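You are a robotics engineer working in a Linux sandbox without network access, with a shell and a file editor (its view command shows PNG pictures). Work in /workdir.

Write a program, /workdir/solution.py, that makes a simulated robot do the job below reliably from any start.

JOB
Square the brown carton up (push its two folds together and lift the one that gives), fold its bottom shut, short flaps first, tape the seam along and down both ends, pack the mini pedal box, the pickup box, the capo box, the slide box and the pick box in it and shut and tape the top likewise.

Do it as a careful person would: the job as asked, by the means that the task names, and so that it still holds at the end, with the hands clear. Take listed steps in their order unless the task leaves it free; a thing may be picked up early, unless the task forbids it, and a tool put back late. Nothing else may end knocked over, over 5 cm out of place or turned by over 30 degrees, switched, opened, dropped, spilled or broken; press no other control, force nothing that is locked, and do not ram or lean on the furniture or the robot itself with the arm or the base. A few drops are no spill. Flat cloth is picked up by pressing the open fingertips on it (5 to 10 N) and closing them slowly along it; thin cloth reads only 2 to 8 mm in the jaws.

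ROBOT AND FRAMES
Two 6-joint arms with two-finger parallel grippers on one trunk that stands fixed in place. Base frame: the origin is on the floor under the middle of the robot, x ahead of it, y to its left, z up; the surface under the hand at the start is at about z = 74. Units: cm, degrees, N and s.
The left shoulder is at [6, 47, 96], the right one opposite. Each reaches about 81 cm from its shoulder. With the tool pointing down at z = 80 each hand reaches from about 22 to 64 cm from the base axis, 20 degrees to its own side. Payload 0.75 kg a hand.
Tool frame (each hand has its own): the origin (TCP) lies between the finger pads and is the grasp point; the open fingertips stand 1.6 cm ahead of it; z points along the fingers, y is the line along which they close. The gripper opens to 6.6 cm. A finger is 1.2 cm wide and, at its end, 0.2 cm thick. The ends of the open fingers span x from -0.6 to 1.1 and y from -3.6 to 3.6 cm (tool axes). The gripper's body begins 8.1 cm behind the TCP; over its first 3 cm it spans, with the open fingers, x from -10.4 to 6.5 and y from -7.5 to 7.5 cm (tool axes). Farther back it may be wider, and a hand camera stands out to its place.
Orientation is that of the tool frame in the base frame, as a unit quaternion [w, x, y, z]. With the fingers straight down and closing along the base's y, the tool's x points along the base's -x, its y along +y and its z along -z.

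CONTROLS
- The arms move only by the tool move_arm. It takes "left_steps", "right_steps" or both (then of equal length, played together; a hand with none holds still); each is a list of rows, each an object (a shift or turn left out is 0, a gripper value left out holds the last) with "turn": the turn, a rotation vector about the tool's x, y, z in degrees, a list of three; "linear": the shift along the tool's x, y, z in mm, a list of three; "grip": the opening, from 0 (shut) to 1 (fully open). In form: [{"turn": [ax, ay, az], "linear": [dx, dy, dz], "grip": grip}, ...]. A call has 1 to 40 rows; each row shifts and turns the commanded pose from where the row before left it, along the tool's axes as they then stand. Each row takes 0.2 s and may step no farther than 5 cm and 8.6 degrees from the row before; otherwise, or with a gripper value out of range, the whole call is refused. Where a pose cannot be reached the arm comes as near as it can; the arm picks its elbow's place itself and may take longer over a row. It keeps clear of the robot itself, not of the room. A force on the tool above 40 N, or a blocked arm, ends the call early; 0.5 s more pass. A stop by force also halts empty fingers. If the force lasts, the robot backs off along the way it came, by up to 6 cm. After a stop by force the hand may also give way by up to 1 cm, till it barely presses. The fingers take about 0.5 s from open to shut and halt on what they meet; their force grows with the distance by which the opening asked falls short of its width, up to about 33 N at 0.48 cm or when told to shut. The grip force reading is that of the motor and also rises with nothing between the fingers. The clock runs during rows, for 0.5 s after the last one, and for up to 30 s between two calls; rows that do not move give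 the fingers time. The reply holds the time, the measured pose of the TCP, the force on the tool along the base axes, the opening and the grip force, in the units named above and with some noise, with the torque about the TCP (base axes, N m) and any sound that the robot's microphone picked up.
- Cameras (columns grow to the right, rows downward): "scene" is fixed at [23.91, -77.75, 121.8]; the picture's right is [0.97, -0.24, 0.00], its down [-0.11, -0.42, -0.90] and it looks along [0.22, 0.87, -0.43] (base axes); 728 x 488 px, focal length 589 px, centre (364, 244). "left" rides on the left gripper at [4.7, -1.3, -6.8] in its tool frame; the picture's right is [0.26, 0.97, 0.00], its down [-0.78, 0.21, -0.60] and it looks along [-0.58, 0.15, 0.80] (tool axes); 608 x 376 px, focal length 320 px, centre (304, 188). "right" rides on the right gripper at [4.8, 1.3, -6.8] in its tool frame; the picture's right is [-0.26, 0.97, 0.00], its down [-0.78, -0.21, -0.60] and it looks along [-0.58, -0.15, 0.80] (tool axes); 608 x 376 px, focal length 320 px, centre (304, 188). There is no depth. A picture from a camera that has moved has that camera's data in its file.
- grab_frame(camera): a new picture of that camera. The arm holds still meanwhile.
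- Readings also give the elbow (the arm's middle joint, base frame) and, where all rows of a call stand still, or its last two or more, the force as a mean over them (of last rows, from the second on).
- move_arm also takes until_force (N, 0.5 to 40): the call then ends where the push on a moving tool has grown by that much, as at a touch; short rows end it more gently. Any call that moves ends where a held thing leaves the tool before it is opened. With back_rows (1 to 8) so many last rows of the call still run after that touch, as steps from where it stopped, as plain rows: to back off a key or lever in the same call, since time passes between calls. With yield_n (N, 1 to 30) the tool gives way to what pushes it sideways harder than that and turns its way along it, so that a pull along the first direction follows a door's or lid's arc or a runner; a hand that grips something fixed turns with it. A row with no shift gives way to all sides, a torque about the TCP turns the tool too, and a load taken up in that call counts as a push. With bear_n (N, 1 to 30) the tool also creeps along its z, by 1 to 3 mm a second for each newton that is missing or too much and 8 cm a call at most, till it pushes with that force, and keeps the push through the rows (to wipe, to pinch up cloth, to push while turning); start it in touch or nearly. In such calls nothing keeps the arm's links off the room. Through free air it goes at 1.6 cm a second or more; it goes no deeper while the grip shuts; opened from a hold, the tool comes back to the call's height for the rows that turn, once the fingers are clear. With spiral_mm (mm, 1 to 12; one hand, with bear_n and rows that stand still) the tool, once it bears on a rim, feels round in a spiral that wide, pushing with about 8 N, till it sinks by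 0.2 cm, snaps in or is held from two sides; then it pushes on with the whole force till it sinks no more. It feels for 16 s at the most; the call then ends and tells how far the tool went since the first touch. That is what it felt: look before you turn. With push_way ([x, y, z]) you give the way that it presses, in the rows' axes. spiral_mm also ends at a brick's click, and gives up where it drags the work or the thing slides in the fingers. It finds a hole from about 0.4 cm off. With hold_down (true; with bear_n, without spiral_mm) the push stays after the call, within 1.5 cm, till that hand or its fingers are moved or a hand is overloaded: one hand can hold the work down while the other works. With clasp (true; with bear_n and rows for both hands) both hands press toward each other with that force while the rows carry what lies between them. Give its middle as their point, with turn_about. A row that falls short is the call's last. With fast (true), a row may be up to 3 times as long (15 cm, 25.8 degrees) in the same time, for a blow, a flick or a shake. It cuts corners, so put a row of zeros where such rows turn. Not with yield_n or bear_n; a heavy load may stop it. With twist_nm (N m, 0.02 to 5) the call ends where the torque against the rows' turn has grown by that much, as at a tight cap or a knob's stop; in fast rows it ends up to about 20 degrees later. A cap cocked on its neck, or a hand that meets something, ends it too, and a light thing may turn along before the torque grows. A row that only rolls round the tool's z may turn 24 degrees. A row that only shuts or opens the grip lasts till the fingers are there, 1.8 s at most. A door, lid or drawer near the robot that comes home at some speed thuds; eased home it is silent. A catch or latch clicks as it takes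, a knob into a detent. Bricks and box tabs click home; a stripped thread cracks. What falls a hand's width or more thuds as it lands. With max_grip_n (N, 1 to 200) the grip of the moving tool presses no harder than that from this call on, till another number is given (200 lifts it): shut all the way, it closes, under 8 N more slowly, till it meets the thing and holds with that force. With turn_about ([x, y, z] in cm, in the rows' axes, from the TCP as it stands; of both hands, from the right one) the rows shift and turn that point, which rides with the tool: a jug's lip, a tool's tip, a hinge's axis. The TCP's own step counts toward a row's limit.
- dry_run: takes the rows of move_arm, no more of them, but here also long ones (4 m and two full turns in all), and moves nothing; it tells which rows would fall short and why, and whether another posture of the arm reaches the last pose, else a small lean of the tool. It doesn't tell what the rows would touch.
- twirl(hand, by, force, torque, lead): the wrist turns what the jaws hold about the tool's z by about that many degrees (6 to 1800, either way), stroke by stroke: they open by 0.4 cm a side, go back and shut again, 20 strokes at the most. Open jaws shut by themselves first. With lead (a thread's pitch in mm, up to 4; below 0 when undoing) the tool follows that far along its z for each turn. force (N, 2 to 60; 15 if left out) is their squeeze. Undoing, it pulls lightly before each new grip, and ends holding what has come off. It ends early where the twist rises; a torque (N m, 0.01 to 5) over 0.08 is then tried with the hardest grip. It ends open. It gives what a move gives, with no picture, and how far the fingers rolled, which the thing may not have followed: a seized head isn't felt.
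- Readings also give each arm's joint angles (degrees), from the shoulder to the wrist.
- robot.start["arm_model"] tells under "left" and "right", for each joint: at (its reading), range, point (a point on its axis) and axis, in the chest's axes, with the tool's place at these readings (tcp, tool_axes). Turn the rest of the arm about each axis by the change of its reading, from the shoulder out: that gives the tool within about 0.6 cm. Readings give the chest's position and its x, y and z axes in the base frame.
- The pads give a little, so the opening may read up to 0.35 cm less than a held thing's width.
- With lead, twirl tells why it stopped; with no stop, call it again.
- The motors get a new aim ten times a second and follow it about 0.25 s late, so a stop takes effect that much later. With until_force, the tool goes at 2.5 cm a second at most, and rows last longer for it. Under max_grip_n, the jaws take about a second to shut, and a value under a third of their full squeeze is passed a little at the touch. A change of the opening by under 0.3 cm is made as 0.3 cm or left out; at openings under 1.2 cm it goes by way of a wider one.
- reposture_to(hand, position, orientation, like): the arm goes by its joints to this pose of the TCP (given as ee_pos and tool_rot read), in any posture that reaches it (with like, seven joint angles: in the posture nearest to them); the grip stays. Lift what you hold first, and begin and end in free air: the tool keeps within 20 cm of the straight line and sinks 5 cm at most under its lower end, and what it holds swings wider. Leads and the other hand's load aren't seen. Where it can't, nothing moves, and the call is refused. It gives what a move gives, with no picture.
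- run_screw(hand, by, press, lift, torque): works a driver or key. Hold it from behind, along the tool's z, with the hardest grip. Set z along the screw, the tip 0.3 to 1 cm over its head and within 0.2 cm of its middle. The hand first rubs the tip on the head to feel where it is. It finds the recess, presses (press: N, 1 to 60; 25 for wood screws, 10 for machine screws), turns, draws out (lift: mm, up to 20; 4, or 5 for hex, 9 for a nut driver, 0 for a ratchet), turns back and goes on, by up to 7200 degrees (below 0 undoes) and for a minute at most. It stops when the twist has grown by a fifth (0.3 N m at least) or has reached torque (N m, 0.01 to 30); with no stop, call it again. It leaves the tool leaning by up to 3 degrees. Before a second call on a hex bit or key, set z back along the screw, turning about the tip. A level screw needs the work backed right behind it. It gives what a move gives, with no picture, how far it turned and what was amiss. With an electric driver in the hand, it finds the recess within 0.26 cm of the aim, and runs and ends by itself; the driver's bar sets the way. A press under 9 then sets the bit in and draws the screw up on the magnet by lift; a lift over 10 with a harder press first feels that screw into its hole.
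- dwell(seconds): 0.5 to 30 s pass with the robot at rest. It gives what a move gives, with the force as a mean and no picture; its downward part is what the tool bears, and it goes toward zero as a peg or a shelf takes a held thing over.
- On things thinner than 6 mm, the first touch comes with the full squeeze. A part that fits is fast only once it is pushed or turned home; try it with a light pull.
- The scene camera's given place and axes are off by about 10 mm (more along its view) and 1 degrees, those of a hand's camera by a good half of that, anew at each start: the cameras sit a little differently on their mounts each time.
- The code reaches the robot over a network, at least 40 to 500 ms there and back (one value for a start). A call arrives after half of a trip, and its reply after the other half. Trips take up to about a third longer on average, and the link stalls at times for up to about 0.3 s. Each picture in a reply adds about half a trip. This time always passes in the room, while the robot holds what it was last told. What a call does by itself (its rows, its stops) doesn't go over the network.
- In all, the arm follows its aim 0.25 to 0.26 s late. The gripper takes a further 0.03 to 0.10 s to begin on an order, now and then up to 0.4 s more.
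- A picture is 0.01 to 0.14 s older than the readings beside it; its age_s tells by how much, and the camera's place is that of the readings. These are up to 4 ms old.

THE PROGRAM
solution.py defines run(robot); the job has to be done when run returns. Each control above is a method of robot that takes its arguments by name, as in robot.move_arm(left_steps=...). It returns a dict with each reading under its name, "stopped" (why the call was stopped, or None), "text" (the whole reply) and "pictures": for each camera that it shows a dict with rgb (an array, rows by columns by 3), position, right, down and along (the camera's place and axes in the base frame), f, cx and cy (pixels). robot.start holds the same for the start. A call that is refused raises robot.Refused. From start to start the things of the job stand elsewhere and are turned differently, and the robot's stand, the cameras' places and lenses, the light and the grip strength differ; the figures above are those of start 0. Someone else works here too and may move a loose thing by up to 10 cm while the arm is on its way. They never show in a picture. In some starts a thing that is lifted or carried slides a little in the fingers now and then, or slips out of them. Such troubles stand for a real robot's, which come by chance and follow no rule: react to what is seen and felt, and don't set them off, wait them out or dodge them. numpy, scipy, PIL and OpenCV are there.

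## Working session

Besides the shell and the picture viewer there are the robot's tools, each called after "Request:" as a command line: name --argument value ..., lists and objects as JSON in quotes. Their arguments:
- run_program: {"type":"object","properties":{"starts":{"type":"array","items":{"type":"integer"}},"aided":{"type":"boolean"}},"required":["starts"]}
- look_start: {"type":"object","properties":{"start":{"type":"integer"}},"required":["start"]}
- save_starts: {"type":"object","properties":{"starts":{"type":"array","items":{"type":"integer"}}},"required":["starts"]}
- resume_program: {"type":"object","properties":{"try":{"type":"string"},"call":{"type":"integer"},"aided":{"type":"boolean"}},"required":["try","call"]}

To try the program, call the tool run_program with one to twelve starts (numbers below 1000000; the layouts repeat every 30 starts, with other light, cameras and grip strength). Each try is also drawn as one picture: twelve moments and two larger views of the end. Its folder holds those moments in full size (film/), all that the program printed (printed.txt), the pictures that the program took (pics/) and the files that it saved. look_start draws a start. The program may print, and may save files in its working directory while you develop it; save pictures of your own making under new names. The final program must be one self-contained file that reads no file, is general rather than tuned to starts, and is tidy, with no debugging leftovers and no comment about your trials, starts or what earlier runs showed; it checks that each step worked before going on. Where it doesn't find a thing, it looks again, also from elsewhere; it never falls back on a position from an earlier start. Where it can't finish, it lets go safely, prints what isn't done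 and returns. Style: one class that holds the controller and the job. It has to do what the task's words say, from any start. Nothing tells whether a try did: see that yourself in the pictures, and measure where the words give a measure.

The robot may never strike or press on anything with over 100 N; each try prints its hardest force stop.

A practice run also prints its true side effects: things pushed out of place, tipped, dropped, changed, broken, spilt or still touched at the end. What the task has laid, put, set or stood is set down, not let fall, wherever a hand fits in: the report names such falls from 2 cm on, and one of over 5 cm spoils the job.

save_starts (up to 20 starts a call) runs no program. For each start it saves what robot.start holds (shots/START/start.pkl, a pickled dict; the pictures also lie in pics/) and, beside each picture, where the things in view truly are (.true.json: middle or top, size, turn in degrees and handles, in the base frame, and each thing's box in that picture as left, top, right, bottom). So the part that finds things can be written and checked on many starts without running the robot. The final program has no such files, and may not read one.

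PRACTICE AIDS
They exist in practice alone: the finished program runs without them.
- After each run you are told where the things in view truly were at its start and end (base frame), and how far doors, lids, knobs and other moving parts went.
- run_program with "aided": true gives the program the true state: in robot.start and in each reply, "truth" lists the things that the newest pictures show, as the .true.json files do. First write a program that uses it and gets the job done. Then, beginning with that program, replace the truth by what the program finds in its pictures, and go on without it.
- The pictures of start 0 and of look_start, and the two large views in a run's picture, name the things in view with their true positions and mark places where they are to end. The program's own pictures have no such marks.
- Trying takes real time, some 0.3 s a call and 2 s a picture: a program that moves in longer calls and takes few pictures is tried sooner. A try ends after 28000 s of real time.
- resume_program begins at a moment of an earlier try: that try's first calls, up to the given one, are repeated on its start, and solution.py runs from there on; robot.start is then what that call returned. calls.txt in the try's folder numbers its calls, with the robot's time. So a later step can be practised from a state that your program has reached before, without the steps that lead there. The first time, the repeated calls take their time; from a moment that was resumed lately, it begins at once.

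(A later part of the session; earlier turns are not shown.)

```bash
cd /workdir && cat src/i_pack.py src/y_steps.py dev/harness.py dev/x1.py dv.sh
```

```text
    # ------------------------------------------------------------ packing

    def staging_room(self, cartons):
        """Places on the table where a box can change hands, and the room that each has beside each opened carton."""
        x, y = grid(np.arange(24, 50, 1.5), np.arange(-14, 20, 1.5))
        places = np.c_[x, y, np.full(len(x), TABLE + 1)]
        reach = np.minimum(*[62 - norm(places[:, :2] - SHOULDER[hand][:2]) for hand in HANDS])
        room = np.minimum.reduce([reach / 2, x[:, 0] - self.table[0] - 4, distance(places, self.around('table', 'carton', *BOXES)) - 5])
        shadow = [block(shift(0, -2.5), 23, 22, 99)]
        return places, np.minimum(room, (distance(apply(invert(cartons), places), shadow) - 8) / 2)

    def packing_place(self):
        """Where the carton is to stand so that the boxes can change hands to the left of it."""
        return self.choose_place(ON_BOTTOM, PACKING, lambda paths: self.staging_room(paths[:, -1])[1].max(-1))

    def flap_move(self, goal, bent):
        """The right hand's ways to pinch the near long flap deeply, draw the carton to the goal by it and bend it."""
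        start, first = self.carton.frame, self.carton.upper[0]

        def pinch(along, skew, roll, depth, share, angle, back=0):
            flap = flap_frame(changed(self.carton, frame=glide(start, goal, share)), 0, angle)
            return flap @ shift(along, 0, depth) @ turn('y', 180 + skew) @ turn('z', roll) @ TIPS @ shift(0, 0, -back)

        along, skew, _, depth = choices = grid(range(-6, 7, 3), range(-60, 61, 10), (0, 180), (1.5, 2.5, 3.5))
        course = vec(0, 0, 0.5, 1, 1, 1), vec(first, first, first, first, (first + bent) / 2, bent), vec(8, 0, 0, 0, 0, 0)
        move = Move(pinch, choices, course, 3.5, np.abs(along) / 8 + np.abs(skew) / 100 + depth / 3)
        return move, carton_solid(changed(self.with_flaps((0,), course[1]), frame=glide(start, goal, course[0])))

    def work_flap(self, goal, bent, rest, press):
        """Draws the open carton to a goal by its near long flap, and holds that bent till its crease has set."""
        first, (move, solid) = self.carton.upper[0], self.flap_move(goal, bent)
        self.park('left')
        pinch = self.plan('take the carton by its flap', {'right': move}, skip=self.packed, carton=solid)['right']
        self.begin({'right': pinch}, 3.5, 0, first, 8)
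        self.take_hold('right', pinch(0, first), CARD, 'the flap')
        self.follow({'right': pinch(ramp(0, 1), first)}, step=1)
        self.place_carton(changed(self.carton, frame=goal))
        self.note('towed')

        def bend(*angles):
            crease = flap_frame(self.carton, 0, ramp(*angles, count=8))
            self.follow({'right': pressing('right', pinch(1, ramp(*angles, count=8)), crease, vec(0, 0, -press))}, step=1, swing=4)

        bend(first, first)
        bend(first, (first + bent) / 2)
        self.note('half')
        bend((first + bent) / 2, bent)
        self.note('bent')
        self.wait(10)
        self.note('bent')
        bend(bent, rest)
        self.follow({'right': pinch(1, rest)}, rest=1)
        self.grip(right=3.5)
        self.follow({'right': pinch(1, rest, 8)}, step=2, free=True)
        self.carton = self.with_flaps((0,), rest)

    def place_carton(self, carton):
        """Takes note of the carton's new state; the packed boxes have gone along with it."""
        for name in self.packed:
            self.boxes[name] = carton.frame @ invert(self.carton.frame) @ self.boxes[name]
        self.carton = carton

    @staticmethod
    def box_move(name, start, goal, high):
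        """A hand's ways to take a box by its sides and to set it down at the goal."""
        _, width, height = BOXES[name].size

        def hold(slant, roll, half_turn, tilt_start, tilt_goal, box, placed, up=0):
            tilt = np.where(placed, tilt_goal, tilt_start)
            tips = shift(0, 0, max(height / 2 - 1.9, 1 - height / 2)) @ lean(0, slant) @ turn('z', roll)
            return shift(0, 0, up + width / 2 * np.abs(sin(tilt))) @ box @ turn('z', half_turn * placed) @ turn('x', tilt) @ tips @ TIPS

        slants, tilts = (-45, -33, -24, -17, -9, 0, 9, 17, 24, 33, 45), (-24, -20, -16, -8, 0, 8, 16, 20, 24)
        slant, _, _, tilt_start, tilt_goal = choices = grid(slants, (0, 180), (0, 180), (-15, -8, 0, 8, 15), tilts)
        cost = np.abs(slant) / 60 + np.abs(tilt_start) / 9 + np.abs(tilt_goal) / 30
        return Move(hold, choices, (np.array([start, start, goal, goal]), vec(0, 0, 1, 1), vec(9, 0, 0, high)), width + 1, cost)

    def spot_of(self, name):
        along, across, above = BOXES[name].spot
        return self.carton.frame @ stand(along, across, 1.5 * CARD - HINGE_HEIGHT[0] + above + BOXES[name].size[2] / 2, 90)

    def transfer(self, hand, name, goal, high):
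        """Picks a box up and sets it down."""
        width, move = BOXES[name].size[1], self.box_move(name, self.boxes[name], goal, high)
        self.park(OTHER[hand])
        hold = self.plan(f'move the {name}', {hand: move}, skip=(name, *self.packed), touch=('table', 'tray', 'carton'))[hand]
        self.travel({hand: hold(self.boxes[name], 0, 9)[0]}, {hand: min(width + 2.4, OPEN)}, rest=1)
        self.see_box(name, [self.picture(hand)])
        start = self.boxes[name]
        self.take_hold(hand, hold(start, 0, vec(5, 0)), width - 0.1, f'the {name}')
        in_hand = invert(hold(start, 0)[0]) @ start
        self.follow({hand: hold(start, 0, 9)}, step=2, free=True)
        self.load[hand] = outline([block(in_hand, *BOXES[name].size)], 4)
        del self.boxes[name]
        self.travel({hand: hold(goal, 1, high)[0]}, rest=1)
        if hand == 'right':
            self.check_carton([self.picture(hand)])
        self.follow({hand: hold(goal, 1, vec(high / 2 + 1, 2))}, step=2)
        self.follow({hand: hold(goal, 1, 0)}, step=0.7, rest=1)
        self.note('down', name)
        self.load[hand], self.boxes[name] = None, goal
        self.grip(**{hand: width + 0.7})
        self.follow({hand: hold(goal, 1, vec(2, high))}, step=1.5, free=True)

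    def staging_spot(self, name):
        """Where the left hand is to put a box, so that the right one can take it."""
        places, room = self.staging_room(self.carton.frame)
        x, y, _ = places[np.argmax(room)]
        options = {'skip': (name, *self.packed), 'touch': ('table', 'tray', 'carton'), 'mind_other': False}

        def score(spot):
            bring = self.weigh({'left': self.box_move(name, self.boxes[name], spot, 7)}, **options)
            pack = self.weigh({'right': self.box_move(name, spot, self.spot_of(name), 17)}, **options)
            return bring.score + pack.score + worth(self.room_for(spot[None], outline([block(np.eye(4), *BOXES[name].size)]), name))

        return max(stand(x, y, TABLE + BOXES[name].size[2] / 2, np.arange(0, 180, 30)), key=score)

    def pack(self, name):
        self.transfer('left', name, self.staging_spot(name), 7)
        self.transfer('right', name, self.spot_of(name), 17)
        self.packed.append(name)
        self.note('packed', name)

    # ------------------------------------------------------------ the job

    def gun_aside(self):
        return shift(0, min(0, -63 - self.gun_home[1, 3])) @ self.gun_home

    def withdraw(self):
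        self.park(*HANDS)

    def until(self, done, action, tries=3):
        for _ in range(tries):
            if done():
                return
            try:
                action()
            except Trouble as trouble:
                print('   retry:', self.step, trouble)
                if 'moved' not in str(trouble):
                    raise
            self.look_at_carton()
        if not done():
            raise Trouble('it did not work')

    def steps(self):
        c = lambda: self.carton
        self.levels = getattr(self, 'levels', None) or iter([-0.05, -0.25, 0.1] * 4)
        look, left = self.look_at_carton, lambda: self.see_carton(self.look_at(origin(self.carton.frame), ('left',)))
        until = lambda *a: partial(self.until, *a)
        seal = lambda n: [('short' + n, until(lambda: min(c().upper[1::2]) > 76, self.fold_short_flaps)),
                          ('long' + n, until(lambda: min(c().upper[::2]) > 42, self.fold_long_flaps))]
        tape = lambda n: [('lookgun', self.look_at_gun), ('gun' + n, self.lift_gun), ('inhand' + n, self.look_at_held_gun), ('look', left),
                          ('tape' + n, self.tape_seam), ('down' + n, lambda: self.lay_gun_down(self.gun_home if n else self.gun_aside())), ('look', look)]
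        standing = lambda: c().frame[2, 2] > 0.9
        square = lambda paths: 3 - np.abs(yaw_of(paths[:, -1]) + 90) / 4
        return ([('calibrate', self.calibrate), ('square', until(lambda: c().shear > 72, self.square_up, 8)),
                 ('stand', until(standing, lambda: self.stand_up(self.closing_place(ON_FLAPS))))] + seal('') + tape('') + [
                    ('flip', until(lambda: abs(yaw_of(c().frame) + 90) < 9, lambda: self.shunt_carton((36, -15, -90), square))),
                    ('tip', until(lambda: not standing(), self.tip_over)), ('stand2', until(standing, lambda: self.stand_up(self.packing_place()))),
                    ('open', until(lambda: c().upper[0] < -30, lambda: self.work_flap(self.carton.frame, -85, -40, 15)))]
                + [(name.split()[-2], partial(self.pack, name)) for name in BOXES]
                + [('look', look), ('tow2', until(lambda: c().upper[0] > -10, lambda: self.work_flap(self.closing_place(ON_BOTTOM), 46, 0, 3)))] + seal('2') + tape('2'))

# ---------------------------------------------------------------- practice only: harness
import os, pickle, glob, json, time, traceback
np.set_printoptions(precision=1, suppress=True, linewidth=200)
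START = int(os.getcwd().split('start')[-1]) if 'start' in os.getcwd() else 0

class Spy:
    def __init__(s, robot): s.robot = robot; s.start = robot.start; s.Refused = robot.Refused; s.n = 0; s.truth = []; s.heard = []; s.log = []; s.time = 0; s.moves = []
    def __getattr__(s, name):
        def call(**k):
            o = getattr(s.robot, name)(**k); s.n += 1; s.time = o.get('time_s', s.time)
            if name != 'grab_frame': s.moves.append((s.n, name, k, {a: b for a, b in o.items() if a not in ('pictures', 'truth')}))
            if name == 'grab_frame': s.truth.append(o.get('truth'))
            s.heard += [l[7:] for l in o.get('text', '').split('\n') if l.startswith('heard')]
            if o.get('stopped'): print('  STOP', s.n, o['stopped'][:150])
            return o
        return call

class Dev(CartonPacker):
    NOTES = ()
    def picture(s, hand):
        shot = super().picture(hand); shot.call = s.robot.n; shot.truth = s.robot.truth[-1]; shot.step = s.step
        shot.state = {k: getattr(s, k, None) for k in ('carton', 'gun', 'gun_in_hand')}; shot.state['boxes'] = dict(s.boxes)
        shot.state['q'] = {h: s.joints(h) for h in HANDS}; shot.state['width'] = {h: s.width(h) for h in HANDS}
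        s.robot.log.append(shot); return shot
    def truth_of(s, shots, scene=True):
        L = [x.truth for x in shots]
        if scene: s.robot.grab_frame(camera='scene'); L = [s.robot.truth[-1]] + L
        return merge_truth(L)
    def note(s, *a):
        if a[0] in ('settle', 'edges'): print(s.robot.n, a[0], *[str(np.round(x, 2).tolist()) for x in a[1:]], file=open('log.txt', 'a')); return
        if s.NOTES != 'all' and a[0] not in s.NOTES and s.step not in s.NOTES: return
        T = s.truth_of([]); c = true_carton(T, s.carton)
        err = {h: (origin(s.tool(h)) - origin(s.aimed(h))).round(1).tolist() for h in HANDS}
        if 'red tape gun' in T and s.load['right'] is not None and c is not None and s.gun is None:
            g = s.true_grip(T['red tape gun']); R = invert(c.frame) @ s.tool('right') @ invert(g) @ ROLLER
            a = a + ('roller', origin(R) - vec(0, 0, 5.23), 'e%.0f phi%.0f' % (atan(-R[2, 0], R[0, 0]), atan(g[0, 2], -g[2, 2])))
        if c is not None and s.packed: a = a + tuple(n[:6] + pose_text(invert(c.frame) @ true_frame(T[n])) + 't%d' % T[n]['tilt'] for n in s.packed if n in T)
        print('  ', s.robot.n, *[np.round(np.array(x) * 1.0, 2) if not isinstance(x, str) else x for x in a], 'e', *err.values(), 'F', *[[round(x) for x in s.reading[h + '_wrist_force']] for h in HANDS],
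              c and carton_text(c), *s.robot.heard, file=open('log.txt', 'a')); s.robot.heard = []
    def see_table(s, shots, points):
        s.robot.grab_frame(camera='scene')
        T = merge_truth([s.robot.start.get('truth')] + s.robot.truth); json.dump([list(T0) for T0 in s.robot.truth if T0], open('survey_truth.json', 'w'))
        w = layout(START % 30)
        s.carton = true_carton(T); g = ground_of(s.carton); s.carton = lying_carton(stand(g[0, 3], g[1, 3], TABLE, yaw_of(g)), 2)
        s.boxes = {k: true_frame(T[k]) for k in BOXES}; s.tray = true_tray(T['blue order tray']) if 'blue order tray' in T else w.tray
        s.leaflet = true_leaflet(T['carton leaflet']) if 'carton leaflet' in T else w.leaflet; s.table = w.table
        s.gun = true_frame(T['red tape gun']) if 'red tape gun' in T else w.gun
        if 'red tape gun' not in T: s.look_at_gun()
        s.gun_home = s.gun; s.points = points
        tops = [(p[2] - TRAY_FLOOR - BOXES[k].size[2]) for k, f in s.boxes.items() for p in points if (np.abs(apply(invert(f), p[None])[0, :2]) < BOXES[k].size[:2] / 2 - .4).all()]
        print('   pts', len(points), 'top err %.2f' % np.median(tops), 'ground', pose_text(g), 'gun', pose_text(s.gun), 'rel', pose_text(invert(g) @ s.gun))
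    def see_carton(s, shots):
        c = true_carton(s.truth_of(shots), s.carton); print('   carton', carton_text(c), file=open('log.txt', 'a'))
        if abs(c.frame[2, 2]) > .9: c.frame = stand(*origin(c.frame), yaw_of(c.frame))
        else: g = ground_of(c); c.frame = lying_carton(stand(g[0, 3], g[1, 3], TABLE, yaw_of(g)), c.shear).frame
        s.place_carton(c)
    def check_carton(s, shots):
        old = s.carton; c = true_carton(s.truth_of(shots), s.carton); d = step_between(old.frame, c.frame) if c else np.zeros(6)
        if norm(d[:3]) > 1.2 or norm(d[3:]) > 5: print('   MOVED carton', s.step, s.robot.n, d); s.see_carton(shots); raise Trouble('the carton has moved')
    def check_gun(s, shots):
        T = s.truth_of(shots)
        if 'red tape gun' in T and norm(step_between(s.gun, true_frame(T['red tape gun']))[:2]) > 1: print('   MOVED gun', s.step, s.robot.n, pose_text(s.gun), pose_text(true_frame(T['red tape gun']))); s.gun = true_frame(T['red tape gun'])
    def see_gun(s, shots): s.gun = true_frame(s.truth_of(shots, False)['red tape gun'])
    def see_box(s, name, shots):
        T = s.truth_of(shots)
        if name in T:
            f = true_frame(T[name]); old = s.boxes[name]; s.boxes[name] = f if abs(wrap(yaw_of(f) - yaw_of(old))) < 90 else f @ turn('z', 180)
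            if norm(origin(f) - origin(old)) > 1.6: print('   MOVED', name, s.robot.n, pose_text(old), pose_text(f))
            print('   box', name, pose_text(f), 'was', pose_text(old), file=open('log.txt', 'a'))
    def true_grip(s, t):
        tool = s.tool('right'); c = vec(*t['centre']); w = tool[:3, :3].T @ (c - t['handles'][0])
        gy = vec(0, np.sign(w[1]), 0); gx = unit(w * vec(1, 0, 1)); G = shift(*c); G[:3, :3] = tool[:3, :3] @ np.c_[gx, gy, np.cross(gx, gy)]
        return invert(G) @ tool
    def see_held_gun(s, shots):
        g = s.true_grip(s.truth_of(shots)['red tape gun']); print('   grip', origin(g), 'phi %.1f' % atan(g[0, 2], -g[2, 2]), s.width('right')); s.hold_gun(g)

def practise(robot, cls, until=None):
    spy = Spy(robot); j = cls(spy) if robot.start['time_s'] == 0 else cls.__new__(cls); first = 0
    if robot.start['time_s'] > 0:
        for f in sorted(glob.glob(f'/workdir/runs/*_start{START}/ck_*.pkl'))[::-1]:
            d = pickle.load(open(f, 'rb'))
            if abs(d['reading']['time_s'] - robot.start['time_s']) < .3 and norm(vec(*d['reading']['right_ee_pos']) - robot.start['right_ee_pos']) < .1: break
        else: raise RuntimeError('no checkpoint')
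        spy.n, name = d.pop('call'), d.pop('next'); j.packed = []; j.__dict__.update(d); j.robot = spy; first = [n for n, _ in j.steps()].index(name); print('resumed', f)
    try:
        marks = []
        for i, (name, step) in enumerate(j.steps()):
            if i < first: continue
            if i > first and not name.startswith('look'):
                j.wait(.5); d = {k: v for k, v in j.__dict__.items() if k != 'robot'}; d['reading'] = {k: v for k, v in j.reading.items() if k not in ('pictures', 'truth')}
                pickle.dump({**d, 'call': spy.n, 'next': name}, open(f'ck_{name}.pkl', 'wb')); marks.append(f'{name}:{spy.n}@{spy.time:.0f}')
            j.step = name; step()
            if name == until: break
    except Trouble as e: print('TROUBLE in', j.step, e, traceback.extract_tb(e.__traceback__)[1:][-3:][0].lineno)
    finally:
        print(*marks, 'end %.0f' % spy.time)
        for x in spy.log: x.rgb = None
        pickle.dump(spy.log, open('shots.pkl', 'wb')); pickle.dump(({a: b for a, b in robot.start.items() if a not in ('pictures', 'truth')}, spy.moves, j.errors), open('moves.pkl', 'wb'))
class X(Dev):
    NOTES = ('squeezed', 'upright', 'back', 'stood', 'shorts', 'half', 'laid', 'carried', 'bent', 'towed', 'packed', 'held')
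    def tape_seam(s):
        super().tape_seam(); s.NOTES += ('taped',); s.note('taped')
def run(robot): practise(robot, X)
#!/bin/bash
# ./dv.sh dev/xNN.py : practice build
cd /workdir; cat src/[a-y]_*.py dev/truth.py dev/layouts.py dev/harness.py "$@" > solution.py; python3 -m py_compile solution.py
```

```bash
cd /workdir && cat dev/truth.py dev/mock.py; head -c 1500 dev/layouts.py; cat lg.sh tl.sh tmp/snd.py tmp/ld.py
```

```text
# ---------------------------------------------------------------- practice only: truth -> state
WALLS = ('front', 'right', 'back', 'left')

def merge_truth(lists):
    return {t['name'].replace('brown carton ', ''): t for l in lists for t in (l or [])}

def half_turned(c):
    return changed(c, frame=c.frame @ turn('z', 180), upper=c.upper[2:] + c.upper[:2], lower=c.lower[2:] + c.lower[:2])

def over_turned(c):
    sw = lambda a: [a[2], a[1], a[0], a[3]]
    return changed(c, frame=c.frame @ turn('x', 180), shear=180 - c.shear, upper=sw(c.lower), lower=sw(c.upper))

def true_carton(T, like=None):
    sh = [T[k]['now'] for k in ('right wall', 'left wall') if k in T] + [180 - T[k]['now'] for k in ('back wall',) if k in T]
    shear = np.mean(sh) if sh else (like.shear if like else 2)
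    c = new_carton(np.eye(4), shear, *[[T.get(f'{w} {e} flap', {}).get('now', np.nan) for w in WALLS] for e in ('bottom', 'top')])
    A, B = [], []
    for k, w in enumerate(WALLS):
        n = w + ' wall' if k else 'brown carton'
        if n in T: A.append(origin(wall_frame(c, k))); B.append(T[n]['centre'])
        for lower, e in ((False, 'bottom'), (True, 'top')):
            n = f'{w} {e} flap'
            if n in T:
                F = flap_frame(c, k, T[n]['now'], lower); A += [origin(F @ shift(0, 0, FLAP / 2)), origin(F)]; B += [T[n]['centre'], T[n]['pivot']]
    if len(A) < 4: return None
    A, B = np.array(A), np.array(B); R = Rotation.align_vectors(B - B.mean(0), A - A.mean(0))[0].as_matrix()
    c.frame = np.eye(4); c.frame[:3, :3] = R; c.frame[:3, 3] = B.mean(0) - R @ A.mean(0)
    c.miss = np.abs(apply(c.frame, A) - B).max()
    if like is not None:
        c = max((c, half_turned(c), over_turned(c), half_turned(over_turned(c))), key=lambda x: np.trace(x.frame[:3, :3].T @ like.frame[:3, :3]))
    for k in range(4):
        if np.isnan(c.upper[k]): c.upper[k] = like.upper[k] if like else 0
        if np.isnan(c.lower[k]): c.lower[k] = like.lower[k] if like else 0
    return c

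def true_frame(t): return stand(*t['centre'], t['yaw'])
def true_tray(t): return stand(*t['centre'][:2], TABLE, t['yaw'] + 90 * (t['size'][0] < t['size'][1]))
def true_leaflet(t): return stand(*t['centre'][:2], TABLE, wrap(t['yaw'] + 90, 180)) @ shift(-t['size'][1] / 2)
def pose_text(f): return f'({f[0,3]:.1f},{f[1,3]:.1f},{f[2,3]:.1f},{yaw_of(f):.0f})'
def carton_text(c):
    return f'{pose_text(c.frame)} up{c.frame[2,2]:.2f} sh{c.shear:.0f} U{[round(a) for a in c.upper]} L{[round(a) for a in c.lower]}'
import sys
for f in ('src/a_geom','src/b_things','src/c_vision'): exec(compile(open(f'/workdir/{f}.py').read(),f,'exec'))
import glob
exec(compile(''.join(open(f).read() for f in sorted(glob.glob('/workdir/src/[d-y]_*.py'))),'cls','exec'))
for f in ('dev/truth','dev/layouts'): exec(compile(open(f'/workdir/{f}.py').read(),f,'exec'))
import time, traceback
np.set_printoptions(precision=1, suppress=True, linewidth=200)
FROM = ([x[2:] for x in sys.argv if x.startswith('f=')] + [''])[0]
class Fake:
    Refused = RuntimeError
    def __init__(s, n):
        s.start = pickle.load(open(f'/workdir/shots/{n}/start.pkl', 'rb')); s.time = 0
class Mock(CartonPacker):
    """no physics: the hands are where they are aimed"""
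    def joints(s, hand): return s.aim[hand] if hasattr(s, 'aim') else read_joints(hand, s.reading)
    def play(s, tracks, openings=None, rest=0, free=False, **feel):
        s.opening.update(openings or {}); s.robot.time += .2 * (max([len(t) for t in tracks.values()], default=0) + rest) + .8
        for h, t in tracks.items(): s.aim[h] = t[-1]
    def settle(s, *a, **k): pass
    def wait(s, t): s.robot.time += t
    def width(s, hand): return {"room": 2.1, "gun": 2.1, "gun2": 2.1, "stand": .3, "stand2": .3, "open": .3, "tow2": .3}.get(s.step, getattr(s, 'held', 0))
    def picture(s, hand): return None
    def note(s, *a): pass
    def open_folds(s, *a):
        s.reading = {'right_finger_force': 2}; super().open_folds(*a); return True
    def tool(s, h): return s.aimed(h)
    def see_carton(s, shots): pass
    see_gun = see_held_gun = check_gun = check_carton = see_carton
    def holds(s, hand, w): return True
    def see_box(s, name, shots): s.held = BOXES[name].size[1]
    def weigh(s, moves, **o):
        b = super().weigh(moves, **o); b.moves, b.o = moves, o; s.last.append(b); return b
    def explain(s, b):
        o = dict(b.o); o.pop('mind_other', 0); touch, skip = o.pop('touch', ()), o.pop('skip', ()); S = {k: v for k, v in {**s.solids(), **o}.items() if k not in skip}; out = []; Q = {}; B = {}
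        for h, m in b.moves.items():
            P = b.poses[h](*m.course); P = P.reshape(-1, 4, 4); q = Q[h] = inverse(h, P); B[h] = s.balls(h, m.opening); c, r = arm_balls(h, q, B[h])
            sl = [slack(h, P[i:i + 1]) for i in range(len(P))]; i = np.argmin(sl); L = [(sl[i], f'slack@{i}{q[i].round().astype(int).tolist()}'.replace(' ', ''))]
            for k, v in S.items():
                f = TIP_BALLS * (k in touch); d = distance(c[:, f:], v) - r[f:]; i, n = np.unravel_index(d.argmin(), d.shape); L.append((d.min(), f'{k}@{i}b{n + f}'))
            out += [f'{h[0]}:{t}={v:.1f}' for v, t in sorted(L)[:3] if v < 1]
        for h in HANDS: Q.setdefault(h, s.aim[h]); B.setdefault(h, s.balls(h))
        g = np.ravel(s.apart(Q, B)); return ' {' + ' '.join(out) + (f' apart@{g.argmin()}={g.min():.1f}' if g.min() < 1 else '') + '}'
    def plan(s, purpose, *v, **o):
        s.last = []
        try: return super().plan(purpose, *v, **o)
        finally:
            b = max(s.last, key=lambda x: x.score)
            if purpose != 'look' or b.room < .1: s.rooms.append(f'{s.step}:{b.room:.1f}' + (str([[round(float(np.ravel(a)[0]), 1) for a in [y for x in p.args for y in (x.args if isinstance(x, partial) else [x])] if not callable(a) and np.size(a) == 1] for p in b.poses.values()]).replace(' ', '').replace('.0', '') if s.verbose else '') + (s.explain(b) if b.room < (.6 if s.verbose else .1) else ''))
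def trial(n, verbose=False, until=None, cls=Mock):
    j = cls(Fake(n)); w = layout(n); j.rooms = []; j.last = []; j.verbose = verbose; t0 = time.time()
    for k in ('carton', 'gun', 'tray', 'leaflet', 'table', 'boxes'): setattr(j, k, getattr(w, k))
    j.gun_home = j.gun; j.aim = {h: vec(*q) for h, q in zip(HANDS, SURVEY[-1])}; end = 'ok'
    try:
        for name, step in j.steps()[1:]:
            j.step = name; step()
            if name in ('stand', 'square', 'flip', 'tip', 'stand2', 'tow2'): j.rooms.append(pose_text(j.carton.frame))
            if name == until: break
    except Trouble as e: end = f'TROUBLE {j.step}: {e} {[x.lineno for x in traceback.extract_tb(e.__traceback__)][1:]}'
    print(n, end, f'{j.robot.time:.0f}s cpu{time.time() - t0:.0f}', *[r for r in j.rooms[max([0] + [i for i, r in enumerate(j.rooms) if r.startswith(FROM)][:1]):] if verbose or '{' in r or r[0] != '(' and float(r.split(':')[1]) < .45 and not r.startswith('tape')], flush=True); return j
if __name__ == '__main__':
    a = sys.argv[1:]; v = '-v' in a; until = [x[2:] for x in a if x.startswith('u=')]
    for n in [int(x) for x in a if x.isdigit()] or range(30): trial(n, v, until[0] if until else None)
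import json, glob, os, pickle
EDGE=[24.5,25,21,22,23,19,19,23,15,17,17,22,19,15,21,24,14,18,14,24,25,14,21,14,19,20,19,24,20,18]
FOOT=[61,62,61,60,60,57,56,59,51,54,54,61,56,52,60,63,51,57,52,64,63,51,58,51,57,56,57,62,58,57]
def layout_truth(s):
    L = [json.load(open(f))['things'] for k in (s, s + 30, s + 60) for f in glob.glob(f'/workdir/shots/{k}/pics/*.true.json')]
    for f in glob.glob('/workdir/runs/*/survey.pkl'):
        if int(f.split('start')[1].split('/')[0]) % 30 == s:
            g = f.replace('survey.pkl', 'survey_truth.json')
            if not os.path.exists(g): json.dump(pickle.load(open(f, 'rb'))['truth'], open(g, 'w'))
    for f in glob.glob('/workdir/runs/*/survey_truth.json'):
        if int(f.split('start')[1].split('/')[0]) % 30 == s: L += json.load(open(f))
    return merge_truth(L)
def fake_gun(c, s):
    P = outline(GUN_HEAD + GUN_HANDLE); S = carton_solid(c)
    for y in np.arange(-25, -90, -.5):
        g = stand(FOOT[s] - 15, y, GUN_MIDDLE, s * 7 % 30 - 15)
        if distance(apply(g, P), S).min() > 1 + s * 3 % 7 and y < c.frame[1, 3] - 15: return g
def layout(s):
    T = layout_truth(s); w = SimpleNamespace(); c = true_carton(T)
    g = ground_of(c); w.carton = lying_carton(stand(g[0, 3], g[1, 3], TABLE, yaw_of(g)), 2); g = ground_of(w.carton)
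    w.boxes = {k: true_frame(T[k]) for k in BOXES if k in T}
    P = np.array([origin(f) for f in w.boxes.values()]); y = yaw_of(list(w.boxes.values())[0])
    w.tray = true_tray(T['blue order tray']) i#!/bin/bash
# ./lg.sh RUN STARTS... : compact logs
r=$1; shift; for s in "$@"; do echo "== $s"; sed -e 's/U\[0, 0, 0, 0\] //; s/L\[0, 0, 0, 0\]//; s/up-\?0.00 //; s/up-\?1.00 //; s/, /,/g; s/-0\.0\([],]\)/0\1/g; s/\.0\([],) ]\)/\1/g; s/^ *//' /workdir/runs/${r}_start$s/log.txt | grep -Ev "${SKIP:-NOTHING}" | uniq; done
#!/bin/bash
SKIP=${SKIP:-xxx} /workdir/lg.sh $1 $2 | sed -e 's/ e \[[^]]*\] \[[^]]*\]//; s/sh90.*L\[[^]]*\]//; s/F \[[^]]*\]/F/; s/  */ /g' | tail -${3:-16}
import pickle, sys, re
run=sys.argv[1]; a,b=int(sys.argv[2]),int(sys.argv[3])
st,moves,err=pickle.load(open(f'/workdir/runs/{run}/moves.pkl','rb'))
for n,name,k,o in moves:
    if a<=n<=b:
        h=[l for l in o['text'].split('\n') if l.startswith('heard')]
        print(n,name[:4],{x[0]:len(v) for x,v in k.items() if x.endswith('steps')},o['time_s'],[round(x,1) for x in o['right_ee_pos']],[round(x) for x in o['right_wrist_force']],h, o.get('stopped') or '')
import sys, glob, pickle, json
sys.path.insert(0,'/workdir')
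for f in sorted(glob.glob('/workdir/src/[a-c]*_*.py')): exec(compile(open(f).read(),f,'exec'))
exec(compile(open('/workdir/dev/truth.py').read(),'truth','exec'))
np.set_printoptions(precision=2, suppress=True, linewidth=200)
def load_shots(run):
    S = pickle.load(open(f'/workdir/runs/{run}/shots.pkl','rb'))
    fs = sorted([f for f in glob.glob(f'/workdir/runs/{run}/pics/*.png') if 'scene' not in f and '/000_' not in f], key=lambda f:int(f.split('/')[-1].split('_')[0]))
    return S, fs
def wire(im, s, solid, col=(0,255,0), Z=1):
    for fr,h in solid:
        C=np.array(list(itertools.product((-1,1),repeat=3)))
        p=(project(s,apply(fr,C*h))+.5)*Z-.5
        for i in range(8):
            for j in range(i):
                if np.abs(C[i]-C[j]).sum()==2: cv2.line(im,tuple(np.round(p[i]*16).astype(int).tolist()),tuple(np.round(p[j]*16).astype(int).tolist()),col,1,cv2.LINE_AA,4)
def shots_of(run, calls=None):
    """the shots of a run, with their pictures"""
    S, fs = load_shots(run)
    assert len(S) == len(fs), (len(S), len(fs))
    out = []
    for s, f in zip(S, fs):
        if calls is None or s.call in calls or s.step in calls:
            s.rgb = cv2.cvtColor(cv2.imread(f), cv2.COLOR_BGR2RGB); s.run = run; out.append(s)
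    return out
def sheet(ims, cols, scale=1, name='/workdir/tmp/s.png'):
    ims = [cv2.resize(i, None, fx=scale, fy=scale, interpolation=cv2.INTER_AREA) if scale != 1 else i for i in ims]
    ims += [ims[0]*0]*(-len(ims) % cols)
    cv2.imwrite(name, cv2.cvtColor(np.vstack([np.hstack(ims[i:i+cols]) for i in range(0, len(ims), cols)]), cv2.COLOR_RGB2BGR))
def tag(s, extra=''):
    im = s.rgb.copy(); cv2.putText(im, f'{s.call} {s.step} {extra}', (4, 22), 0, .7, (255, 255, 0), 2); return im
def ready(s):
    o = OTHER[s.hand]
    s.free = free_view(s, *arm_balls(o, s.state['q'][o], hand_balls(o, s.state['width'][o]))); s.edges = None
    return s
def groups(run, pred=lambda s: True):
    """shots taken together"""
    G = []
    for s in shots_of(run):
        if not pred(s): continue
        if G and G[-1][-1].call == s.call - 1: G[-1].append(s)
        else: G.append([s])
    return G
RUNS65 = ['065_start%d' % k for k in (50, 48, 56, 38, 42, 33, 52, 44)]
def level(c):
    if not lying(c): return changed(c, frame=stand(*origin(c.frame)[:2], ON_FLAPS if c.frame[2,3]>83 else ON_BOTTOM, yaw_of(c.frame)))
    g=ground_of(c); return changed(c, frame=lying_carton(stand(g[0,3],g[1,3],TABLE,yaw_of(g)),c.shear).frame)
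def dots(im, s, solid, col, around=[]):
    P=edge_pieces(solid); v=seen_pieces(s,P,solid+around); px=project(s,P).reshape(-1,2,2)[v]
    for a,b in px: cv2.circle(im,tuple(np.rint((a+b)/2).astype(int).tolist()),1,col,-1)
    return im
```

```bash
cd /workdir && ls runs | tail -30; grep -h "squeezed\|upright\|back\|carton" runs/065_start42/log.txt | cut -c1-200 | head -70
```

```text
050_start18
050_start26
050_start3
051_start0
051_start12
051_start18
051_start3
052_start0
052_start12
052_start3
053_start0
054_start0
055_start0
056_start0
057_start0
058_start0
059_start0
060_start0
061_start0
062_start0
063_start0
064_start0
065_start33
065_start38
065_start42
065_start44
065_start48
065_start50
065_start52
065_start56
   carton (37.6,-33.9,74.6,-90) up0.00 sh2 U[0, 0, 0, 0] L[0, 0, 0, 0]
   55 squeezed 0.15 0.15 37.55 3.5 e [0.4, 0.2, 0.2] [0.1, -0.5, 0.1] F [-8, 19, 11] [10, -11, -7] (37.6,-33.9,74.7,-90) up0.00 sh2 U[0, 0, 0, 0] L[0, 0, 0, 0]
   58 squeezed 0.11 37.48 4.3 e [0.5, 0.2, 0.2] [0.1, -0.9, 0.2] F [-6, 15, 9] [7, -12, -3] (37.7,-33.5,78.3,-91) up-0.00 sh10 U[0, 0, 0, 0] L[0, 0, 0, 0]
   60 squeezed -0.39 36.58 2.3 e [0.5, 0.1, 0.2] [0.1, -0.5, 0.1] F [-5, 13, 8] [11, -10, -3] (37.7,-33.0,78.3,-90) up0.00 sh28 U[0, 0, 0, 0] L[0, 0, 0, 0]
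   63 upright 0.2 e [0.4, 0.0, 0.1] [0.5, -0.1, 0.6] F [8, -12, -8] [-3, -5, 12] (37.9,-27.3,82.3,-90) up0.02 sh80 U[0, 0, 0, 0] L[1, 0, 0, 0]
   68 back e [0.0, 0.2, -0.2] [0.5, 3.7, -13.1] F [4, -4, -3] [9, 4, -5] (37.7,-19.4,75.0,-90) up-0.00 sh4 U[0, 0, 0, 0] L[0, 0, 0, -1]
   carton (37.7,-19.4,75.0,-90) up0.00 sh4 U[0, 0, 0, 0] L[1, 0, 0, -1]
   carton (35.7,-34.0,74.6,-91) up0.00 sh2 U[1, 1, -1, -1] L[1, 0, 0, -1]
   94 squeezed -0.08 -0.02 37.57 3.9 e [0.3, 0.2, 0.2] [0.3, -0.6, 0.1] F [-8, 19, 12] [10, -12, -6] (35.8,-34.0,74.7,-91) up0.00 sh2 U[1, 1, -1, -1] L[1, 0, 0, -1]
   97 squeezed 0.11 36.41 0.0 e [0.3, -0.0, 0.2] [0.3, -0.0, 0.1] F [-2, 5, 5] [8, -2, -4] (35.8,-34.0,76.0,-90) up0.00 sh12 U[1, 1, -1, -1] L[1, 0, 0, -1]
   100 upright 0.1 e [-0.0, -0.0, 0.1] [0.9, 0.9, -2.1] F [5, -8, -6] [2, -1, 7] (35.8,-34.0,76.0,-90) up0.00 sh12 U[1, 1, -1, -1] L[1, 0, 0, -1]
   105 back e [-0.0, 0.2, -0.3] [0.4, 3.8, -13.8] F [3, -5, -5] [10, 4, -6] (35.7,-33.5,74.6,-90) up0.00 sh2 U[1, 1, -1, -1] L[1, 0, 0, -1]
   carton (35.7,-33.5,74.6,-90) up0.00 sh2 U[1, 0, -1, -1] L[1, 0, 0, -1]
   120 squeezed 0.29 0.37 37.58 3.4 e [0.5, 0.3, 0.2] [0.2, -0.5, -0.0] F [-11, 22, 10] [7, -10, -7] (35.8,-33.5,74.7,-90) up0.00 sh2 U[1, 0, -1, -1] L[1, 0, 0, -1]
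   123 squeezed 0.11 36.38 0.1 e [0.3, 0.1, 0.3] [0.1, 0.1, -0.0] F [-6, 11, 7] [12, -4, -3] (35.7,-33.5,76.0,-90) up0.00 sh12 U[1, 1, -1, -1] L[1, 0, 0, -1]
   126 upright 0.0 e [0.3, 0.2, 0.1] [0.6, 1.1, -2.2] F [6, -9, -7] [2, -1, 5] (35.6,-33.5,76.0,-90) up0.00 sh12 U[1, 1, -1, -1] L[1, 0, 0, -1]
   131 back e [-0.1, 0.4, -0.0] [0.3, 3.9, -13.8] F [2, -4, -3] [11, 4, -5] (35.4,-33.1,74.6,-90) up0.00 sh2 U[1, 0, -1, -1] L[1, 0, 0, -1]
   carton (35.4,-33.1,74.6,-90) up0.00 sh2 U[1, 0, -1, -1] L[1, 0, 0, -1]
   146 squeezed 0.13 0.32 37.6 3.3 e [0.3, 0.3, 0.2] [0.1, -0.4, -0.1] F [-11, 20, 10] [8, -10, -6] (35.5,-32.9,74.7,-90) up0.00 sh2 U[1, 0, -1, -1] L[1, 0, 0, -1]
   149 squeezed 0.11 36.6 0.0 e [0.2, 0.2, 0.2] [0.2, 0.0, -0.2] F [-6, 11, 6] [10, -4, -3] (35.4,-33.0,76.0,-89) up-0.00 sh12 U[1, 1, -1, -1] L[1, 0, 0, -1]
   152 upright 0.0 e [0.0, 0.2, 0.1] [0.8, 0.9, -2.4] F [7, -12, -7] [2, -1, 7] (35.4,-33.0,76.0,-89) up-0.00 sh12 U[1, 1, -1, -1] L[1, 0, 0, -1]
   157 back e [0.0, 0.5, -0.0] [0.3, 3.7, -13.8] F [4, -4, -4] [10, 4, -6] (35.2,-32.5,74.6,-89) up-0.00 sh2 U[1, 0, -1, -1] L[1, 0, 0, -1]
   carton (35.2,-32.5,74.6,-89) up-0.00 sh2 U[1, 0, -1, -1] L[1, 0, 0, -1]
   172 squeezed -0.06 -0.04 37.58 2.8 e [0.3, 0.2, 0.2] [0.0, -0.5, 0.1] F [-9, 18, 10] [10, -10, -5] (35.3,-32.5,74.8,-89) up-0.00 sh3 U[1, 1, -1, -1] L[1, 0, 0, -1]
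   175 squeezed 0.11 36.51 0.1 e [0.1, 0.1, 0.2] [0.0, -0.1, 0.1] F [-4, 11, 7] [10, -3, -2] (35.2,-32.5,76.0,-89) up-0.00 sh12 U[1, 1, -1, -1] L[1, 0, 0, -1]
   178 upright 0.1 e [-0.1, 0.0, 0.2] [0.7, 0.9, -2.3] F [6, -8, -8] [2, -1, 6] (35.2,-32.5,76.0,-89) up-0.00 sh12 U[1, 0, -1, -1] L[1, 0, 0, -1]
   183 back e [-0.1, 0.3, 0.0] [0.2, 3.8, -13.8] F [3, -4, -4] [10, 4, -5] (35.1,-31.8,74.6,-88) up-0.00 sh2 U[1, 0, -1, -1] L[1, 0, 0, -1]
   carton (35.1,-31.8,74.6,-88) up-0.00 sh2 U[1, 0, -1, -1] L[1, 0, 0, -1]
   carton (35.6,-34.2,74.6,-88) up-0.00 sh2 U[1, 0, -1, -1] L[1, 0, 0, -1]
```

```bash
cd /workdir && python3 tmp/snd.py 065_start42 52 106 | cut -c1-150; ls runs/065_start42 runs/065_start42/film; grep -h "squeezed\|upright\|back" runs/065_start{50,48,56,38,33,52,44}/log.txt | cut -c1-170 | sed 's/U\[.*//'
```

```text
52 move {'l': 14, 'r': 14} 94.9 [37.8, -51.5, 77.0] [2, -1, 6] [] 
53 move {'l': 4, 'r': 4} 96.3 [38.0, -50.9, 77.2] [10, -4, -6] [] 
54 move {'l': 4, 'r': 4} 97.8 [38.0, -50.8, 77.2] [10, -11, -7] [] 
56 move {'r': 18} 102.2 [38.0, -50.0, 84.3] [-3, -7, -8] [] 
57 move {'r': 3} 103.4 [38.1, -49.8, 84.4] [7, -12, -3] [] 
59 move {'r': 3} 104.7 [38.1, -49.0, 84.3] [11, -10, -3] [] 
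61 move {'l': 15, 'r': 15} 108.4 [38.4, -37.9, 92.2] [-4, -4, 0] [] 
62 move {'r': 11} 111.2 [38.7, -37.6, 92.4] [-3, -5, 12] [] 
64 move {'l': 11} 114.1 [38.8, -36.9, 90.9] [2, 0, 6] [] 
65 move {'r': 25} 119.7 [38.9, -20.1, 77.7] [-11, -10, 18] [] 
66 dwel {} 130.4 [39.0, -20.0, 77.7] [-6, -6, 12] [] 
67 move {'r': 13} 133.6 [38.5, -32.7, 78.8] [9, 4, -5] [] 
69 move {'r': 6} 135.4 [38.2, -35.9, 87.1] [-3, 0, -8] [] 
70 move {'l': 8, 'r': 8} 137.7 [24.3, -34.3, 109.3] [2, 0, -8] [] 
74 move {'l': 27} 144.2 [24.4, -34.2, 109.5] [3, 0, -3] [] 
75 move {'r': 11} 147.0 [38.9, -20.5, 83.2] [-9, -7, 2] [] 
78 move {'r': 6} 149.1 [38.2, -20.7, 77.2] [2, 1, 10] [] 
79 move {'r': 38} 157.3 [36.5, -35.0, 76.9] [6, 11, 14] [] 
80 move {'r': 3} 158.4 [35.8, -36.2, 81.3] [-2, 0, -9] [] 
81 move {'l': 20, 'r': 20} 163.1 [19.7, -40.1, 101.7] [9, 2, 2] [] 
85 move {'l': 24, 'r': 24} 168.9 [36.1, -52.5, 82.7] [-8, 4, 3] [] 
89 move {'l': 7, 'r': 7} 171.3 [35.7, -51.9, 77.0] [-2, -1, 3] [] 
90 move {'l': 6, 'r': 6} 173.1 [35.7, -51.9, 76.2] [-15, -1, 30] [] 
91 move {'l': 13, 'r': 13} 176.3 [35.9, -51.5, 76.8] [-2, -1, 5] [] 
92 move {'l': 4, 'r': 4} 177.7 [36.1, -51.0, 76.8] [11, -4, -7] [] 
93 move {'l': 4, 'r': 4} 179.2 [36.3, -50.9, 77.0] [10, -12, -6] [] 
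95 move {'r': 18} 183.5 [36.3, -49.5, 84.1] [-1, 0, -9] [] 
96 move {'r': 3} 184.7 [36.4, -49.0, 84.2] [8, -2, -4] [] 
98 move {'l': 15, 'r': 15} 188.4 [36.4, -37.7, 91.8] [-1, 0, -8] [] 
99 move {'r': 11} 191.2 [37.1, -36.6, 89.7] [2, -1, 7] [] 
101 move {'l': 11} 194.1 [37.3, -36.3, 88.2] [3, -1, 6] [] 
102 move {'r': 25} 199.8 [37.9, -19.8, 77.3] [-10, -15, 25] [] 
103 dwel {} 210.3 [37.8, -19.7, 77.3] [-2, -6, 14] [] 
104 move {'r': 13} 213.6 [36.6, -32.6, 78.1] [10, 4, -6] [] 
106 move {'r': 6} 215.6 [36.6, -35.9, 86.6] [-1, 1, -8] [] 
runs/065_start42:
calls.txt
ck_square.pkl
film
film.png
log.txt
moves.pkl
pics
printed.txt
shots.pkl
solution.py
survey_truth.json

runs/065_start42/film:
00_0s.png
01_47s.png
02_87s.png
03_105s.png
04_147s.png
05_185s.png
06_244s.png
07_290s.png
08_323s.png
09_342s.png
10_375s.png
11_400s.png
   55 squeezed -0.08 -0.11 37.7 2.7 e [0.3, 0.2, 0.2] [0.3, -0.6, 0.1] F [-14, 25, 11] [5, -9, 1] (39.6,-29.1,74.6,-88) up0.00 sh2 
   58 squeezed 0.11 37.64 3.8 e [0.4, 0.2, 0.3] [0.4, -1.1, 0.2] F [-7, 18, 8] [7, -10, -3] (39.7,-28.7,78.3,-88) up-0.00 sh6 
   60 squeezed -0.39 36.98 3.0 e [0.4, 0.2, 0.3] [0.4, -0.9, 0.2] F [-7, 16, 8] [10, -8, -2] (39.7,-28.4,78.3,-88) up-0.00 sh24 
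   62 squeezed -0.89 36.55 3.5 e [0.4, 0.1, 0.3] [0.3, -1.0, 0.2] F [-6, 16, 7] [10, -9, 0] (39.7,-28.2,78.3,-88) up0.00 sh29 
   65 upright 0.5 e [0.2, -0.0, 0.1] [0.3, -0.1, 0.3] F [8, -10, -6] [-7, -5, 14] (39.4,-22.6,82.3,-88) up0.00 sh80 
   70 back e [-0.4, -0.0, -0.1] [-0.0, 1.3, -3.3] F [4, -4, -3] [8, 4, 1] (39.8,-26.6,80.4,-88) up0.00 sh131 
   55 squeezed 0.21 0.14 37.52 4.5 e [0.7, 0.1, 0.4] [0.1, -0.6, 0.2] F [-11, 26, 12] [5, -14, -3] (34.6,-35.8,74.6,-95) up0.00 sh2 
   58 squeezed 0.11 37.27 4.1 e [0.8, 0.1, 0.4] [0.2, -0.7, 0.4] F [-6, 17, 10] [9, -13, -1] (34.8,-35.3,78.4,-94) up-0.00 sh15 
   60 squeezed -0.39 36.53 2.7 e [0.8, 0.0, 0.4] [0.0, -0.5, 0.2] F [-5, 15, 9] [8, -8, -2] (34.8,-34.9,78.3,-95) up-0.00 sh28 
   63 upright 0.1 e [0.6, -0.0, 0.3] [0.3, 0.1, 0.6] F [4, -3, -5] [-2, -4, 14] (35.3,-29.1,82.3,-93) up0.00 sh81 
   68 back e [0.0, 0.2, -0.0] [-0.0, 0.9, -2.7] F [4, -4, -3] [8, 3, 1] (35.6,-33.6,80.5,-94) up-0.00 sh129 
   55 squeezed -0.01 0.1 37.88 3.5 e [0.5, 0.4, 0.4] [0.1, -0.7, -0.2] F [-12, 19, 13] [-7, -9, 0] (40.3,-19.2,74.6,-85) up0.00 sh2 
   58 squeezed 0.11 37.74 4.4 e [0.6, 0.3, 0.4] [0.3, -1.1, -0.0] F [-8, 14, 11] [1, -11, -2] (40.4,-18.8,78.3,-84) up0.00 sh11 
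   60 squeezed -0.39 36.86 2.5 e [0.6, 0.3, 0.4] [0.3, -0.7, 0.0] F [-6, 12, 9] [-2, -7, 0] (40.3,-18.3,78.3,-84) up0.00 sh29 
   63 upright 0.0 e [0.4, 0.2, 0.3] [0.2, 0.1, 0.5] F [7, -6, -7] [-9, -8, 13] (39.7,-12.5,82.3,-84) up0.00 sh82 
   68 back e [-0.2, 0.3, 0.1] [-0.4, 1.8, -3.8] F [4, -3, -4] [11, 8, 0] (39.1,-16.4,80.1,-82) up-0.00 sh134 
   55 squeezed -0.27 -0.32 37.72 4.3 e [0.4, 0.4, 0.2] [0.5, -0.5, -0.0] F [-8, 18, 10] [-8, -12, 5] (37.5,-18.3,74.7,-90) up-0.00 sh2 
   58 squeezed 0.11 37.52 4.3 e [0.5, 0.3, 0.2] [0.5, -0.9, 0.1] F [-7, 15, 10] [-5, -12, 1] (37.6,-17.8,78.3,-90) up-0.01 sh12 
   60 squeezed -0.39 36.67 2.4 e [0.5, 0.3, 0.2] [0.4, -0.5, -0.0] F [-5, 13, 8] [-7, -9, 4] (37.5,-17.4,78.2,-91) up-0.00 sh28 
   63 upright 0.1 e [0.1, -0.0, 0.1] [0.4, 0.3, 0.3] F [7, -6, -9] [-6, -6, 12] (37.4,-11.5,82.3,-90) up0.00 sh82 
   68 back e [-0.2, -0.0, 0.2] [0.0, 1.7, -4.1] F [3, 0, -4] [8, 8, 1] (37.0,-15.7,80.0,-90) up0.00 sh134 
   55 squeezed -0.12 -0.18 37.65 4.9 e [0.6, 0.4, 0.3] [0.3, -0.4, 0.0] F [-11, 20, 11] [-2, -10, 8] (39.5,-18.1,74.6,-95) up-0.00 sh2 
   58 squeezed 0.11 37.55 4.5 e [0.7, 0.3, 0.4] [0.3, -0.9, -0.0] F [-6, 15, 10] [-9, -12, 2] (39.6,-17.7,78.2,-95) up0.00 sh10 
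   60 squeezed -0.39 36.69 2.8 e [0.7, 0.3, 0.4] [0.2, -0.6, -0.1] F [-6, 12, 8] [-9, -9, 3] (39.6,-17.3,78.2,-96) up0.00 sh27 
   63 upright 0.2 e [0.4, 0.1, 0.3] [0.6, 0.2, 0.4] F [7, -4, -7] [-5, -6, 11] (40.0,-11.4,82.3,-95) up0.00 sh81 
   68 back e [0.0, 0.0, 0.3] [0.5, 1.7, -3.8] F [4, -2, -4] [9, 9, 1] (39.8,-15.6,80.1,-94) up-0.00 sh134 
   66 squeezed -0.11 0.07 37.8 4.3 e [0.7, 0.2, 0.4] [0.2, -0.7, 0.1] F [-9, 21, 11] [9, -13, -6] (37.1,-30.8,74.7,-94) up0.00 sh2 
   69 squeezed 0.11 37.51 4.4 e [0.8, 0.1, 0.4] [0.2, -0.9, 0.2] F [-5, 16, 10] [-1, -11, -4] (37.2,-30.3,78.4,-94) up-0.00 sh13 
   71 squeezed -0.39 36.69 2.5 e [0.8, 0.1, 0.4] [0.4, -0.6, 0.2] F [-5, 14, 8] [6, -8, -2] (37.3,-29.9,78.4,-94) up0.00 sh28 
   74 upright 0.0 e [0.4, 0.0, 0.3] [0.2, -0.2, 0.3] F [9, -11, -8] [-5, -5, 14] (37.4,-24.2,82.3,-94) up0.00 sh80 
   79 back e [-0.1, 0.1, -0.0] [-0.0, 1.3, -3.2] F [4, -4, -3] [11, 4, 1] (36.8,-28.1,80.4,-93) up0.00 sh130 
   47 squeezed -0.13 -0.13 37.4 3.4 e [0.3, 0.3, 0.3] [0.3, -0.3, 0.0] F [-10, 17, 11] [-5, -8, 6] (38.0,-18.8,74.6,-89) up-0.00 sh2 
   50 squeezed 0.11 37.35 3.6 e [0.5, 0.2, 0.3] [0.3, -0.8, -0.1] F [-6, 13, 10] [-5, -11, -2] (38.0,-18.4,78.2,-89) up0.00 sh4 
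   52 squeezed -0.39 36.81 3.3 e [0.5, 0.2, 0.3] [0.4, -0.8, -0.0] F [-5, 10, 10] [-10, -10, 3] (38.1,-18.1,78.3,-89) up-0.00 sh22 
   54 squeezed -0.89 36.21 3.4 e [0.5, 0.1, 0.3] [0.4, -0.7, -0.0] F [-5, 11, 9] [-10, -11, 3] (38.1,-17.9,78.2,-89) up0.00 sh29 
   57 upright 0.1 e [0.3, 0.1, 0.2] [0.3, 0.1, 0.2] F [6, -6, -7] [-8, -6, 11] (37.8,-12.2,82.3,-89) up-0.00 sh80 
   62 back e [-0.0, 0.1, -0.0] [0.2, 1.6, -4.1] F [5, -4, -4] [11, 9, 1] (38.9,-16.7,80.0,-90) up-0.00 sh135 
```

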